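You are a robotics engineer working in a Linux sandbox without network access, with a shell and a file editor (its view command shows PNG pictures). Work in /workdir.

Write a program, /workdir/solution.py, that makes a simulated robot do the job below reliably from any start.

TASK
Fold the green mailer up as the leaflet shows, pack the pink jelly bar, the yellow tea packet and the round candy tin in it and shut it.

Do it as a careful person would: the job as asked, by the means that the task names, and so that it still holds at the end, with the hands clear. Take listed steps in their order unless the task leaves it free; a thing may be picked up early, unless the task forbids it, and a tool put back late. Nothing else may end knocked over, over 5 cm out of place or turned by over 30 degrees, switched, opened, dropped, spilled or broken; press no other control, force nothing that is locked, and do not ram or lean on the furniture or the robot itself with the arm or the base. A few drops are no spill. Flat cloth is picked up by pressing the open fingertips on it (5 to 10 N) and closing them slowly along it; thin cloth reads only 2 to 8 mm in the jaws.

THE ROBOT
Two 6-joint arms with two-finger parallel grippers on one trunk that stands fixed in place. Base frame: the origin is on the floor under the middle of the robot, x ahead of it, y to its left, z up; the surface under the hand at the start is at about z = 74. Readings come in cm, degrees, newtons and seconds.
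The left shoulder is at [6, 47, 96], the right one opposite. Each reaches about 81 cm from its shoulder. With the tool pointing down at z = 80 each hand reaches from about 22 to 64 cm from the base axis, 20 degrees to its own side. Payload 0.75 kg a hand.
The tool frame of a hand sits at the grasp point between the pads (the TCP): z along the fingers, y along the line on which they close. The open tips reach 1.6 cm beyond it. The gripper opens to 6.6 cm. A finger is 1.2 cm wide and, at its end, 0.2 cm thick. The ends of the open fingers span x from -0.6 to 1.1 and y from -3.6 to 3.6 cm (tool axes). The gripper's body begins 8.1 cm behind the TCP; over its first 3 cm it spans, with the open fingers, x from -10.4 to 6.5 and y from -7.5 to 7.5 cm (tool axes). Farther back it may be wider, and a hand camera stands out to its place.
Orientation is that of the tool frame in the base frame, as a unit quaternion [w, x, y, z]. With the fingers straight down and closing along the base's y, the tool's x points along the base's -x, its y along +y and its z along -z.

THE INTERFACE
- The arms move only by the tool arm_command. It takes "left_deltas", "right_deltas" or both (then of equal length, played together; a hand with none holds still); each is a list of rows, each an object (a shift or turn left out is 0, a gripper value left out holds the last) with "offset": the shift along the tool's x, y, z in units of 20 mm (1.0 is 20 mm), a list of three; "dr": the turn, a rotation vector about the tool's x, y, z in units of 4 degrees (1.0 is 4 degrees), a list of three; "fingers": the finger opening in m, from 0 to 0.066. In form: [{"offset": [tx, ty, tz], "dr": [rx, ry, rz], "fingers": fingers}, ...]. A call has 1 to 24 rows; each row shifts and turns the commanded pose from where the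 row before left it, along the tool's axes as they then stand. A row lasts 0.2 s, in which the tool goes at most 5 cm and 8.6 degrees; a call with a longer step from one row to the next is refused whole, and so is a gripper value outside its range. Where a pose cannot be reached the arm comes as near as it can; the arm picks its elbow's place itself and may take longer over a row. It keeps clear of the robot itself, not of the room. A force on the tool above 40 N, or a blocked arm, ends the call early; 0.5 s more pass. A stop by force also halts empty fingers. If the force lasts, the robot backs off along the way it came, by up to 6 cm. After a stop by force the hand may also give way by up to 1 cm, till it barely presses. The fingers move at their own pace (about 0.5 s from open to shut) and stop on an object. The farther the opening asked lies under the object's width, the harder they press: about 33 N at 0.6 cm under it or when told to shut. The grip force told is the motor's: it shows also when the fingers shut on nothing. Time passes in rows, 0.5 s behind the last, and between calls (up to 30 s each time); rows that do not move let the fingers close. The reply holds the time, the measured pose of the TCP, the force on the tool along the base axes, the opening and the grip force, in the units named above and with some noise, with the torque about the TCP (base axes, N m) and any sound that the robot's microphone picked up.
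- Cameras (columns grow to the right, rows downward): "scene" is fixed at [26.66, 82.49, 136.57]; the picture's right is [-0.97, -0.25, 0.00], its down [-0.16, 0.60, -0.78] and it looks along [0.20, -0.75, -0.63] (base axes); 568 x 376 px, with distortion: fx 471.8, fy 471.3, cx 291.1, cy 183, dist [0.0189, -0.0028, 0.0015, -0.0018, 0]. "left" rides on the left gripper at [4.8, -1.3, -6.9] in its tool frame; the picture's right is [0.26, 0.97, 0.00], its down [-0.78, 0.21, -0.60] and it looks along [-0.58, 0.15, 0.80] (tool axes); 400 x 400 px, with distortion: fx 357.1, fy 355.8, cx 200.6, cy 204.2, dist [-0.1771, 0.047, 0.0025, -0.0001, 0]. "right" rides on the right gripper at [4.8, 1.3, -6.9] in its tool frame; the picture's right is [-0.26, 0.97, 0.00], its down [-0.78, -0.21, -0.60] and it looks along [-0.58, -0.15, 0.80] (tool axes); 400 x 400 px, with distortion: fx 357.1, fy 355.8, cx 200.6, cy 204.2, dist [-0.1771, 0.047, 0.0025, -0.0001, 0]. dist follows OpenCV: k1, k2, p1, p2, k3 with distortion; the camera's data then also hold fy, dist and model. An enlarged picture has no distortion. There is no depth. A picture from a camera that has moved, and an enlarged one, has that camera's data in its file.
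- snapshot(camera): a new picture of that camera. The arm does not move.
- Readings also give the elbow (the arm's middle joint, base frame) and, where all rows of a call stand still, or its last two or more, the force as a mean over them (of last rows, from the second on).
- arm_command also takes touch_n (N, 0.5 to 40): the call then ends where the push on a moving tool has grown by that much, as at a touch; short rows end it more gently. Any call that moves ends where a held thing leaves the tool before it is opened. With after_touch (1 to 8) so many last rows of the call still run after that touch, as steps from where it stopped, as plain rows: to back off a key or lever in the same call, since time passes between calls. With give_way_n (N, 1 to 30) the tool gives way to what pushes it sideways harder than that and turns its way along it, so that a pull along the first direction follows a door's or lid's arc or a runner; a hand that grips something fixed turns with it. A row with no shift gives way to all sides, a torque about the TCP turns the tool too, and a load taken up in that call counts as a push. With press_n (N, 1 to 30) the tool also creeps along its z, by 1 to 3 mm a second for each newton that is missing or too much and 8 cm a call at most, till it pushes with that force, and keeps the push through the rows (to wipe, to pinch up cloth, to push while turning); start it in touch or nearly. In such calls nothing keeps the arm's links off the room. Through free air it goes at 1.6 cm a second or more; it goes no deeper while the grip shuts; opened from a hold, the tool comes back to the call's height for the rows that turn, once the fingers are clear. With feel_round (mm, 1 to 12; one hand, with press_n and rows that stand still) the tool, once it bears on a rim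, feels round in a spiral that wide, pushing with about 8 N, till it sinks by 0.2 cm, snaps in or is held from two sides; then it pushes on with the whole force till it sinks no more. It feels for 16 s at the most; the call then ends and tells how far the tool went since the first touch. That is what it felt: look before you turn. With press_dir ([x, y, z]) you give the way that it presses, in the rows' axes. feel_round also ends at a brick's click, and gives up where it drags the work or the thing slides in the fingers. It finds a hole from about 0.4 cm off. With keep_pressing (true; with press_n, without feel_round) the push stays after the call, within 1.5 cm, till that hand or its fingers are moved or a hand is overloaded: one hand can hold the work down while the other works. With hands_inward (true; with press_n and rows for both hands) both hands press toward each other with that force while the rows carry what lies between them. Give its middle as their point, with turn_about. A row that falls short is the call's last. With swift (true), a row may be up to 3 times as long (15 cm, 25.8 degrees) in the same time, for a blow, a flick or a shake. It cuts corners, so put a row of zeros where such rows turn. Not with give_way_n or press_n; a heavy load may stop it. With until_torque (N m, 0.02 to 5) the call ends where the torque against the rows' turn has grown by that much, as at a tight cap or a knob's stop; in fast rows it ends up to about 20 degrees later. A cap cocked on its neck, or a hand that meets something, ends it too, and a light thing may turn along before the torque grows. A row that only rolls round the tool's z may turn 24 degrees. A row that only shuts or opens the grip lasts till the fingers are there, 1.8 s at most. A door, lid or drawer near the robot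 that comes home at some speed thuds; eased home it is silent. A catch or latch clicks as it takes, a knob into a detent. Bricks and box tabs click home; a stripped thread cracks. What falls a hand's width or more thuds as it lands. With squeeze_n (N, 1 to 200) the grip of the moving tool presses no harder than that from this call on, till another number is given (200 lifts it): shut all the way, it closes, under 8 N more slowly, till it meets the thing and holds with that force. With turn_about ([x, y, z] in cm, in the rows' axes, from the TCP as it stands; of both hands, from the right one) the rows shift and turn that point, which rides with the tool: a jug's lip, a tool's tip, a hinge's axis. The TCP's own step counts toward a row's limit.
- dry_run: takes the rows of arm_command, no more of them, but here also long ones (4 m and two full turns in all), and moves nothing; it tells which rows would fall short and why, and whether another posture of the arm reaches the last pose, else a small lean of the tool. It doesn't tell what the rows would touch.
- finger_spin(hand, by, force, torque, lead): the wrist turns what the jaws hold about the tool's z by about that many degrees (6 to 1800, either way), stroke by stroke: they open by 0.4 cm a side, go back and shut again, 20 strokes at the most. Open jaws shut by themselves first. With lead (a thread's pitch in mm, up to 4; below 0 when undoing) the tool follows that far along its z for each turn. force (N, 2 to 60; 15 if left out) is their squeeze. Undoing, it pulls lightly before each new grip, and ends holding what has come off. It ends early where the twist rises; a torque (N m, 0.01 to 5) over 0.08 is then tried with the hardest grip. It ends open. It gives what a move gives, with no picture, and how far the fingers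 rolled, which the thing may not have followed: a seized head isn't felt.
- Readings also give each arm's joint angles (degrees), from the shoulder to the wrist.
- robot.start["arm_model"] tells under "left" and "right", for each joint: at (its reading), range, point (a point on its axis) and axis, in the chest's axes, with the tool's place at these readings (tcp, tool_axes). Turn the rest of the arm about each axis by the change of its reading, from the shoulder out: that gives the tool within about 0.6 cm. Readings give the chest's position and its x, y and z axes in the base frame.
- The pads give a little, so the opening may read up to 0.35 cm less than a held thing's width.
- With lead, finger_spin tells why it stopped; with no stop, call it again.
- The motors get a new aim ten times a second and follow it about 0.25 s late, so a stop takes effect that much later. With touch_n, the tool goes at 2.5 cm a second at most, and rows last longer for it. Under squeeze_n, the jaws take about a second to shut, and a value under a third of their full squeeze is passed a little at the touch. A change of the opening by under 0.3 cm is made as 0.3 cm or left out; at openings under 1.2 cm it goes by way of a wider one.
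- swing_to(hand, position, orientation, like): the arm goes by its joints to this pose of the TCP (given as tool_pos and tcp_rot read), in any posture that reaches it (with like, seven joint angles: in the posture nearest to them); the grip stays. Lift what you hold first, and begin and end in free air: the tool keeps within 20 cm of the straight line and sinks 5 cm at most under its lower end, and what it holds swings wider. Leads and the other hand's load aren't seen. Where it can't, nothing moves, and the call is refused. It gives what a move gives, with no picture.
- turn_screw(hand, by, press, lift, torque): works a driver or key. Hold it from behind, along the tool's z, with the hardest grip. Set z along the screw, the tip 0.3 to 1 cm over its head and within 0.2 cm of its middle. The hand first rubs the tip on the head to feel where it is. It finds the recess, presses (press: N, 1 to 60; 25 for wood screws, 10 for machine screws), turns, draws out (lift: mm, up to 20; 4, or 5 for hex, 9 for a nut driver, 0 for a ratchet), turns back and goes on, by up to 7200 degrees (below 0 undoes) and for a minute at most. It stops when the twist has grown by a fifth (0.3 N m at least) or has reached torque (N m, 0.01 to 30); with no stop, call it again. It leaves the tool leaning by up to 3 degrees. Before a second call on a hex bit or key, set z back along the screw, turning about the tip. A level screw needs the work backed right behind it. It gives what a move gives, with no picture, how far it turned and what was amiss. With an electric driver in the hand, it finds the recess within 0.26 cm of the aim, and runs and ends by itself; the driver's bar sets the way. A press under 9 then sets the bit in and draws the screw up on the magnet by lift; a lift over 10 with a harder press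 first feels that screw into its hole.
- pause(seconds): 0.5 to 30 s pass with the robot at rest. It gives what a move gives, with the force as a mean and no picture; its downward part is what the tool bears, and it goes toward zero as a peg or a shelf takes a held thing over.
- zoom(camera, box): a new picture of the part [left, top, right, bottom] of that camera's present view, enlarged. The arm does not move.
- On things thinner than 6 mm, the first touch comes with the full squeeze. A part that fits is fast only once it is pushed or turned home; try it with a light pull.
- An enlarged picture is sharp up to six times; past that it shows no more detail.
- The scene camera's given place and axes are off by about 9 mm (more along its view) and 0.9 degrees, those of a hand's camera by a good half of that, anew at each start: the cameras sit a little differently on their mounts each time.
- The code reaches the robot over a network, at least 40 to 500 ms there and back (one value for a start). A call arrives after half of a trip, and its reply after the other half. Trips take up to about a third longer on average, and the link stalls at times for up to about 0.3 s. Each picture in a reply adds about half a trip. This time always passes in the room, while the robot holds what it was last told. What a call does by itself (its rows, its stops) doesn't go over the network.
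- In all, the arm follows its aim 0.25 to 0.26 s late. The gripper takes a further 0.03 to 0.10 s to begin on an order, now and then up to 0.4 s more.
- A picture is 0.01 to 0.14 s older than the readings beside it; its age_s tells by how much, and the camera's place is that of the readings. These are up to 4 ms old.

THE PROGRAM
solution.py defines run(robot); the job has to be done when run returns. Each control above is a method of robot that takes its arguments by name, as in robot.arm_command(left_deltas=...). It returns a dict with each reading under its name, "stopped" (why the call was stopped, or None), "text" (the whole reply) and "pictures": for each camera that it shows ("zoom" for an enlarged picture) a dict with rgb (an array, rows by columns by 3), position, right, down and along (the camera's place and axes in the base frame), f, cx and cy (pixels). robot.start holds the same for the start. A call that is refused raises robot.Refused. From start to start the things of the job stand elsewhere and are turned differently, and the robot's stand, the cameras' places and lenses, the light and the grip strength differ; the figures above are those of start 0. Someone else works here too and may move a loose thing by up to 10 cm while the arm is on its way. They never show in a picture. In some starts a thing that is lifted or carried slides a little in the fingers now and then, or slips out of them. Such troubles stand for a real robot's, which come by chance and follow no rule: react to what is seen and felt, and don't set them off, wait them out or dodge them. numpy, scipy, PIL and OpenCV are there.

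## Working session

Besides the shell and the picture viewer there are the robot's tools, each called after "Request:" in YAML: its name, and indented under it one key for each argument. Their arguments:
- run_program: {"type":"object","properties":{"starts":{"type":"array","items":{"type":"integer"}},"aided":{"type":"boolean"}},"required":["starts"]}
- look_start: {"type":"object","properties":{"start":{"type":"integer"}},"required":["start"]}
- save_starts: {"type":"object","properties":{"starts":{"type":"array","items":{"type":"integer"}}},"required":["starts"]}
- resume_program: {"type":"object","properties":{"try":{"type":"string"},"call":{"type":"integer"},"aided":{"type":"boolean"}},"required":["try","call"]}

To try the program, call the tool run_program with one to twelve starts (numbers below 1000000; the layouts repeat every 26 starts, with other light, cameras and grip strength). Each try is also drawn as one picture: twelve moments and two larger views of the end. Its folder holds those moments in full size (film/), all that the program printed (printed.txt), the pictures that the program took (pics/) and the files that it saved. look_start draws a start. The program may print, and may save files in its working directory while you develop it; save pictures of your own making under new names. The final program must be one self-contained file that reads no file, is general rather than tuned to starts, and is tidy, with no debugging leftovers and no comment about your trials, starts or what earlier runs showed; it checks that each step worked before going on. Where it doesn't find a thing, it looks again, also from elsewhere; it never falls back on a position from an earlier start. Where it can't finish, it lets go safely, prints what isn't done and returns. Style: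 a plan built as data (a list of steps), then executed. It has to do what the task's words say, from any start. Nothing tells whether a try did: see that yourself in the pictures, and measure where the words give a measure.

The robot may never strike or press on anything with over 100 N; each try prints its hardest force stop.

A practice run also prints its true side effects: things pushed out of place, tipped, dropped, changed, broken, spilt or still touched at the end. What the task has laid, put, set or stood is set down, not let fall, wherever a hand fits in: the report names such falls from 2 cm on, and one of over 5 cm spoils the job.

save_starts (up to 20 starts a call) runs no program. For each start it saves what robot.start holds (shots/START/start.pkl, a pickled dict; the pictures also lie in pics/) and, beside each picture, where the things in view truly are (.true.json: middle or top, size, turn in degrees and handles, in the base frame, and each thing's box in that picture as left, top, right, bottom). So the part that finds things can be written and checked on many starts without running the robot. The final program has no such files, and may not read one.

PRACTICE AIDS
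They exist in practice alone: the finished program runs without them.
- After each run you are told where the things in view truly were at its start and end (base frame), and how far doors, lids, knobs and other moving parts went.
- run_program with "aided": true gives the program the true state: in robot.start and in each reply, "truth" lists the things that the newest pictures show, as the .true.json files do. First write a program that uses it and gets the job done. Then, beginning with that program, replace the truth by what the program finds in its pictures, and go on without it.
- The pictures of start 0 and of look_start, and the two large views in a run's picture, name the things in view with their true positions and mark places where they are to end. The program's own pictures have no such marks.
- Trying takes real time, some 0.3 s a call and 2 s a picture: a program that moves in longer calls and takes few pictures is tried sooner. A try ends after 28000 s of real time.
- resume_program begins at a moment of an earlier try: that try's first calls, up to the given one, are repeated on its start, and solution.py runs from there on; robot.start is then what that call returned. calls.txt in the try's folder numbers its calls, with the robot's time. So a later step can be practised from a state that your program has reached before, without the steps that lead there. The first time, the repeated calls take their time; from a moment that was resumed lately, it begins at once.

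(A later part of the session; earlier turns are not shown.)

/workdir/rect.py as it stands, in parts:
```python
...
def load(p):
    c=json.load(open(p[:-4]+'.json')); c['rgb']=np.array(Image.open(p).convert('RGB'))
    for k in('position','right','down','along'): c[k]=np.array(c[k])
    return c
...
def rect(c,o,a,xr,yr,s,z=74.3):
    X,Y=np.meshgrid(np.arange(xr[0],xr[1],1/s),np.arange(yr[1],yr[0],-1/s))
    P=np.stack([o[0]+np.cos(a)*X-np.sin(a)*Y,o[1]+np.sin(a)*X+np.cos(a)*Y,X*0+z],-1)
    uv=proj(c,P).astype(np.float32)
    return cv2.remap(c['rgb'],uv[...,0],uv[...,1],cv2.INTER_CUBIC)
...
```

View /workdir/v/a.png

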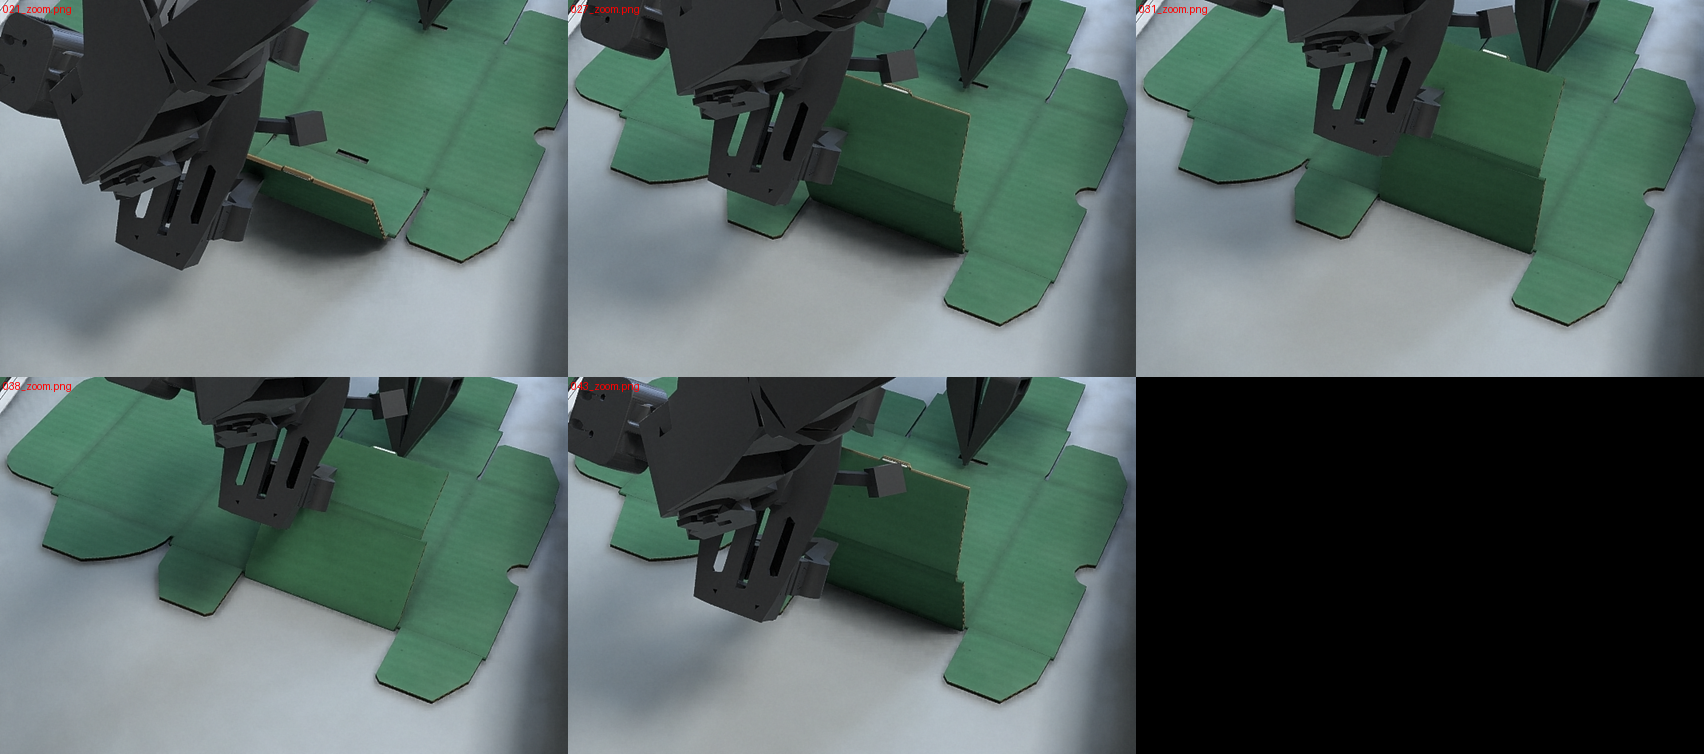

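```bash
cd /workdir
python3 - <<'E'
import sys; sys.path.insert(0,'/workdir')
from rect import *
ims=[]
s=3.6
for k in range(26):
    c=load(f'/workdir/shots/{k}/pics/000_scene.png')
    r=rect(c,[0,0],np.pi/2,(-45,55),(-85,-5),s,74)[::-1,::-1]   # up = +x, left = +y
    I=Image.fromarray(np.ascontiguousarray(r)); d=ImageDraw.Draw(I)
    for x in (20,40,60,80):
        for y in (-40,-20,0,20,40):
            u,v=(55-y)*s,(85-x)*s; d.ellipse([u-1.5,v-1.5,u+1.5,v+1.5],fill=(255,0,0) if y else (0,0,255))
    d.text((3,3),str(k),fill=(255,255,0))
    ims.append(np.array(I))
h,w=ims[0].shape[:2]
W=np.zeros((h*6,w*5,3),np.uint8)
for k,i in enumerate(ims): W[h*(k//5):h*(k//5+1),w*(k%5):w*(k%5+1)]=i
Image.fromarray(W).save('/workdir/v/a.png')
E
```

```text
(no output)
```

View /workdir/v/a.png

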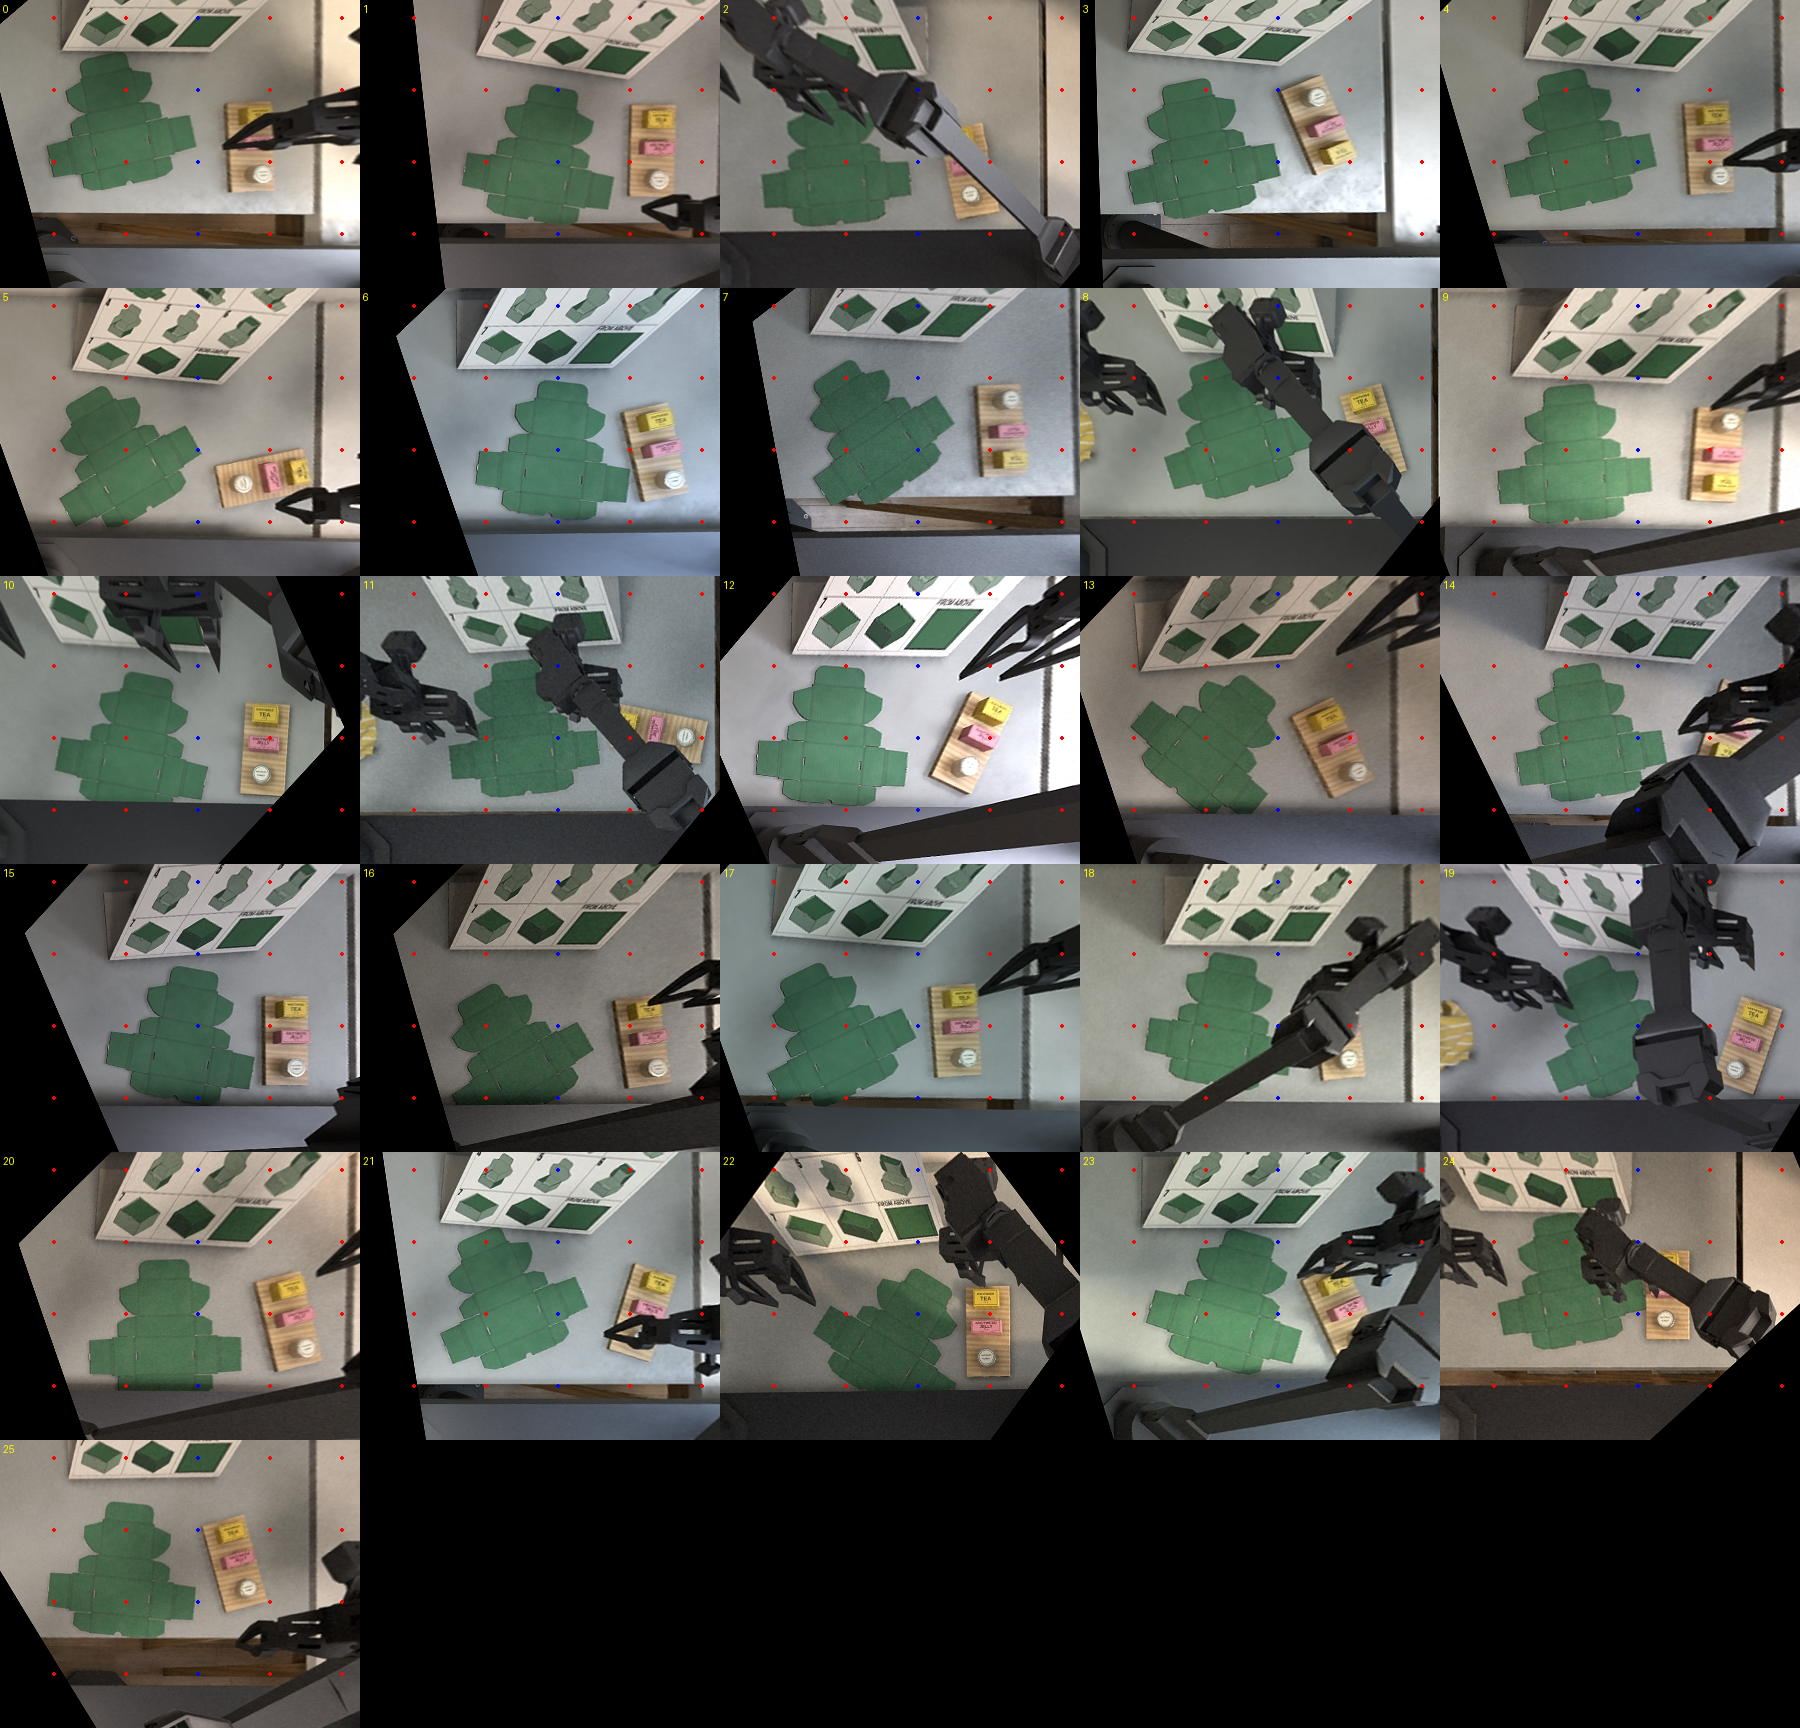

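```bash
cd /workdir && ls -la . src runs && cat mk.sh && cat src/arm.py src/motion.py
```

```text
.:
total 92
drwxr-xr-x  8 agent agent  4096 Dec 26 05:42 .
drwxr-xr-x 22 root  root   4096 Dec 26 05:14 ..
-rw-r--r--  1 agent agent  1878 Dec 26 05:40 devlib.py
-rwxr-xr-x  1 agent agent    96 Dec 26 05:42 mk.sh
-rw-r--r--  1 agent agent   661 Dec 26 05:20 mont.py
drwxr-xr-x  2 agent agent  4096 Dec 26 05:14 pics
-rw-r--r--  1 agent agent  1288 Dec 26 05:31 rect.py
drwxr-xr-x 10 agent agent  4096 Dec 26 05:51 runs
drwxr-xr-x 28 agent agent  4096 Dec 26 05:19 shots
-rw-r--r--  1 agent agent 32540 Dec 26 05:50 solution.py
drwxr-xr-x  2 agent agent  4096 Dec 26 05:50 src
drwxr-xr-x  3 agent agent  4096 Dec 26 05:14 start0
-rw-r--r--  1 agent agent  1036 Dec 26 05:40 t_cal.py
-rw-r--r--  1 agent agent  2096 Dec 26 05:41 t_cal2.py
drwxr-xr-x  2 agent agent  4096 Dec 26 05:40 v

runs:
total 40
drwxr-xr-x 10 agent agent 4096 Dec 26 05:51 .
drwxr-xr-x  8 agent agent 4096 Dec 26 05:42 ..
drwxr-xr-x  4 agent agent 4096 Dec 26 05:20 003_start0
drwxr-xr-x  4 agent agent 4096 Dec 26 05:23 004_start0
drwxr-xr-x  4 agent agent 4096 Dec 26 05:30 005_start0
drwxr-xr-x  4 agent agent 4096 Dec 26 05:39 006_start1
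drwxr-xr-x  4 agent agent 4096 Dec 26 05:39 006_start6
drwxr-xr-x  4 agent agent 4096 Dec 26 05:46 007_start6
drwxr-xr-x  4 agent agent 4096 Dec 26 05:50 008_start6
drwxr-xr-x  4 agent agent 4096 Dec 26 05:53 009_start6

src:
total 64
drwxr-xr-x 2 agent agent 4096 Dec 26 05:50 .
drwxr-xr-x 8 agent agent 4096 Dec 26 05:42 ..
-rw-r--r-- 1 agent agent 3581 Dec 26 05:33 arm.py
-rw-r--r-- 1 agent agent 2137 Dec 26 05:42 dev.py
-rw-r--r-- 1 agent agent 2671 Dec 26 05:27 ident.py
-rw-r--r-- 1 agent agent  311 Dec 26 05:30 kin0.py
-rw-r--r-- 1 agent agent 5786 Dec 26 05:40 model.py
-rw-r--r-- 1 agent agent 6297 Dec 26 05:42 motion.py
-rw-r--r-- 1 agent agent 6697 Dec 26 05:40 vision.py
-rw-r--r-- 1 agent agent 2319 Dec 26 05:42 x_1.py
-rw-r--r-- 1 agent agent 2186 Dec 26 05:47 x_2.py
-rw-r--r-- 1 agent agent 2059 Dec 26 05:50 x_3.py
-rw-r--r-- 1 agent agent 2184 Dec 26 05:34 x_cal.py
#!/bin/bash
cd /workdir/src; cat arm.py motion.py model.py vision.py dev.py $1 > ../solution.py
import numpy as np
import cv2
from scipy.spatial.transform import Rotation

HANDS = ("left", "right")
TABLE_Z = 74.0
UP = np.array([0.0, 0.0, 1.0])


def unit(v):
    v = np.asarray(v, float)
    return v / np.linalg.norm(v)


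def rot(vector):
    return cv2.Rodrigues(np.asarray(vector, float))[0]


def rotvec(matrix):
    return Rotation.from_matrix(matrix).as_rotvec()


def rx(a):
    c, s = np.cos(a), np.sin(a)
    return np.array([[1, 0, 0], [0, c, -s], [0, s, c]])


def ry(a):
    c, s = np.cos(a), np.sin(a)
    return np.array([[c, 0, s], [0, 1, 0], [-s, 0, c]])


def rz(a):
    c, s = np.cos(a), np.sin(a)
    return np.array([[c, -s, 0], [s, c, 0], [0, 0, 1]])


def frame(R=np.eye(3), p=(0, 0, 0)):
    T = np.eye(4)
    T[:3, :3], T[:3, 3] = R, p
    return T


def inverse(T):
    return frame(T[:3, :3].T, -T[:3, :3].T @ T[:3, 3])


def apply(T, points):
    return np.asarray(points, float) @ T[:3, :3].T + T[:3, 3]


def blend(A, B, t):
    turn = rotvec(A[:3, :3].T @ B[:3, :3])
    return frame(A[:3, :3] @ rot(turn * t), A[:3, 3] + (B[:3, 3] - A[:3, 3]) * t)


def gap(A, B):
    """Distance (cm) and angle (degrees) between two poses."""
    cosine = (np.trace(A[:3, :3].T @ B[:3, :3]) - 1) / 2
    return np.linalg.norm(A[:3, 3] - B[:3, 3]), np.degrees(np.arccos(np.clip(cosine, -1, 1)))


class Kinematics:
    """One arm's joints (radians), in the sense of the right arm; the left arm is its mirror image."""

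    FLANGE = ry(np.pi / 2)

    def __init__(self, hand, start):
        model = start["arm_model"][hand]
        points = np.array(model["point"])
        self.sense = np.array([-1, 1, 1, -1, 1, -1] if hand == "left" else [1] * 6)
        self.shoulder = points[1] + np.round(start["chest position"], 1)
        upper = points[3] - points[1]
        self.upper = np.linalg.norm(upper)
        self.kink = np.arctan2(np.hypot(*upper[:2]), upper[2]) - np.radians(model["at"][1])
        self.fore = np.linalg.norm(points[5] - points[3])
        self.wrist = np.linalg.norm(np.array(model["tcp"]) - points[5])
        self.limits = np.radians(np.delete(model["range"], 2, axis=0))

    def joints(self, reading):
        return np.radians(np.delete(reading, 2)) * self.sense

    def links(self, q):
        """The elbow, the wrist's centre and the tool's pose."""
        base = rz(q[0])
        elbow = self.shoulder + base @ ry(q[1] + self.kink) @ UP * self.upper
        fore = base @ ry(q[1] + q[2] - np.pi / 2)
        wrist = elbow + fore[:, 0] * self.fore
        hand = fore @ rx(q[3]) @ ry(q[4]) @ rx(q[5])
        return elbow, wrist, frame(hand @ self.FLANGE, wrist + hand[:, 0] * self.wrist)

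    def pose(self, q):
        return self.links(q)[2]

    def solve(self, T):
        """The joints for a pose of the tool (elbow up, wrist bent down), or None out of reach."""
        w = T[:3, 3] - T[:3, 2] * self.wrist - self.shoulder
        reach = np.linalg.norm(w)
        if not 15 < reach < self.upper + self.fore - 0.05:
            return None
        inner = np.arccos((self.upper ** 2 + reach ** 2 - self.fore ** 2) / (2 * self.upper * reach))
        bend = np.arccos((reach ** 2 - self.upper ** 2 - self.fore ** 2) / (2 * self.upper * self.fore))
        q0 = np.arctan2(w[1], w[0])
        q1 = np.arctan2(np.hypot(w[0], w[1]), w[2]) - inner - self.kink
        q2 = bend + self.kink
        M = (rz(q0) @ ry(q1 + q2 - np.pi / 2)).T @ T[:3, :3] @ self.FLANGE.T
        return np.array([q0, q1, q2, np.arctan2(M[1, 0], -M[2, 0]), np.arccos(np.clip(M[0, 0], -1, 1)),
                         np.arctan2(M[0, 1], M[0, 2])])


class Trouble(Exception):
    """A step did not work and cannot be repeated."""


class Arm:
    """Keeps track of one arm's commanded pose and aims past each joint's friction and sag."""

    def __init__(self, hand, start):
        self.hand = hand
        self.kin = Kinematics(hand, start)
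        self.trim = np.zeros((2, 6))
        self.way = np.zeros(6)
        self.offset = np.zeros(6)
        self.read(start)
        self.aim = self.pose.copy()
        self.opening = 6.6

    def read(self, reply):
        w, x, y, z = reply[self.hand + "_tcp_rot"]
        self.pose = frame(Rotation.from_quat([x, y, z, w]).as_matrix(), reply[self.hand + "_tool_pos"])
        self.q = self.kin.joints(reply[self.hand + "_joint angles"])
        solved = self.kin.solve(self.pose)
        if solved is not None and np.abs(solved - self.q).max() < np.radians(0.4):
            self.q = (self.q + 2 * solved) / 3
        self.width = reply[self.hand + "_gripper_width"]
        self.force = np.array(reply[self.hand + "_force"])

    @property
    def true(self):
        return self.kin.pose(self.q + self.offset)

    def solve(self, pose):
        q = self.kin.solve(pose)
        return None if q is None else q - self.offset

    def lead(self, q, way):
        """How far the command must lie ahead of the joints for them to move this way (0: to rest)."""
        reach = np.hypot(*(self.kin.links(q)[1] - self.kin.shoulder)[:2])
        rising = np.radians([0.2, -0.15, 0.12, 0.2, 0.2, 0.2]) + self.trim[0]
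        falling = np.radians([-0.18, -0.1 - 0.044 * reach, -0.7, -0.18, -0.33, -0.22]) + self.trim[1]
        return (rising + falling) / 2 + way * (rising - falling) / 2

    def commands(self, path, rest):
        """Commanded poses that make the joints follow a path of joint angles."""
        aims, last = [], self.q
        for q in path:
            step = q - last
            moving = np.abs(step) > np.radians(0.03)
            self.way = np.where(moving, np.sign(step), self.way)
            last = np.where(moving, q, last)
            aims.append(self.kin.pose(q + self.lead(q, self.way)))
        if rest:
            aims += [aims[-1]] * 2 + [self.kin.pose(path[-1] + self.lead(path[-1], 0.4 * self.way))]
        return aims

    def learn(self, start, goal):
        """After a move through free air: take over part of what the joints have missed."""
        for j in np.flatnonzero(np.abs(self.q - start) > np.radians(0.15)):
            miss = np.clip(goal[j] - self.q[j], -0.006, 0.006)
            self.trim[0 if self.way[j] > 0 else 1, j] += 0.3 * miss
        self.trim = np.clip(self.trim, -0.01, 0.01)

    def row(self, aim, opening):
        shift = self.aim[:3, :3].T @ (aim[:3, 3] - self.aim[:3, 3])
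        turn = np.degrees(rotvec(self.aim[:3, :3].T @ aim[:3, :3]))
        self.aim = aim
        return {"offset": (shift / 2).tolist(), "dr": (turn / 4).tolist(), "fingers": float(opening) / 100}


class Arms:
    """Plays paths of tool poses, as the motors read them, on one or both arms."""

    def __init__(self, robot):
        self.robot = robot
        self.arm = {hand: Arm(hand, robot.start) for hand in HANDS}
        self.text = ""

    def __getitem__(self, hand):
        return self.arm[hand]

    def take(self, reply):
        for arm in self.arm.values():
            arm.read(reply)
        self.text += reply["text"]
        return reply

    def swing(self, hand, pose):
        """Go by the joints; this also sets the commanded pose to a known value."""
        x, y, z, w = Rotation.from_matrix(pose[:3, :3]).as_quat()
        arm = self.arm[hand]
        like = np.insert(np.degrees(arm.kin.solve(pose)) * arm.kin.sense, 2, 0.0)
        self.take(self.robot.swing_to(hand=hand, position=pose[:3, 3].tolist(), orientation=[w, x, y, z],
                                      like=like.tolist()))
        arm.aim = pose.copy()

    def play(self, paths, openings=None, rest=True, free=False, **options):
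        """Each path has one pose a row; openings (cm) are one value or one a row."""
        count = max(len(path) for path in paths.values())
        aims, grips, joints, before = {}, {}, {}, {}
        for hand, path in paths.items():
            arm = self.arm[hand]
            joints[hand] = [arm.solve(pose) for pose in list(path) + [path[-1]] * (count - len(path))]
            if any(q is None for q in joints[hand]):
                raise Trouble(f"the {hand} hand does not reach")
            before[hand] = arm.q
            aims[hand] = arm.commands(joints[hand], rest)
            grip = list(np.atleast_1d((openings or {}).get(hand, arm.opening)))
            grips[hand] = grip + [grip[-1]] * (len(aims[hand]) - len(grip))
            arm.opening = grip[-1]
        rows = {hand: [] for hand in paths}
        for k in range(len(next(iter(aims.values())))):
            starts = {hand: self.arm[hand].aim for hand in paths}
            parts = int(max(max(d / 4.8, a / 8.3) for d, a in (gap(starts[h], aims[h][k]) for h in paths))) + 1
            for part in range(1, parts + 1):
                for hand in paths:
                    rows[hand].append(self.arm[hand].row(blend(starts[hand], aims[hand][k], part / parts), grips[hand][k]))
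        total = len(next(iter(rows.values())))
        for chunk in np.array_split(np.arange(total), (total + 23) // 24):
            deltas = {hand + "_deltas": [rows[hand][k] for k in chunk] for hand in paths}
            reply = self.take(self.robot.arm_command(**deltas, **options))
            if reply["stopped"]:
                raise Trouble(reply["stopped"])
        if free:
            for hand in paths:
                self.arm[hand].learn(before[hand], joints[hand][-1])
        return reply


def line(A, B, step=3.0, turn=7.0):
    """Poses from A (left out) to B, at most step cm and turn degrees apart."""
    distance, angle = gap(A, B)
    count = int(max(distance / step, angle / turn)) + 1
    return [blend(A, B, (k + 1) / count) for k in range(count)]


def tool_axes(roll, lean=(0, 0)):
    """Fingers down with the hand's camera looking along the bearing roll (degrees); lean then moves
    the wrist over by so many degrees toward x and y."""
    return rot(np.radians([-lean[1], lean[0], 0])) @ rz(np.radians(roll)) @ np.diag([-1.0, 1.0, -1.0])
```

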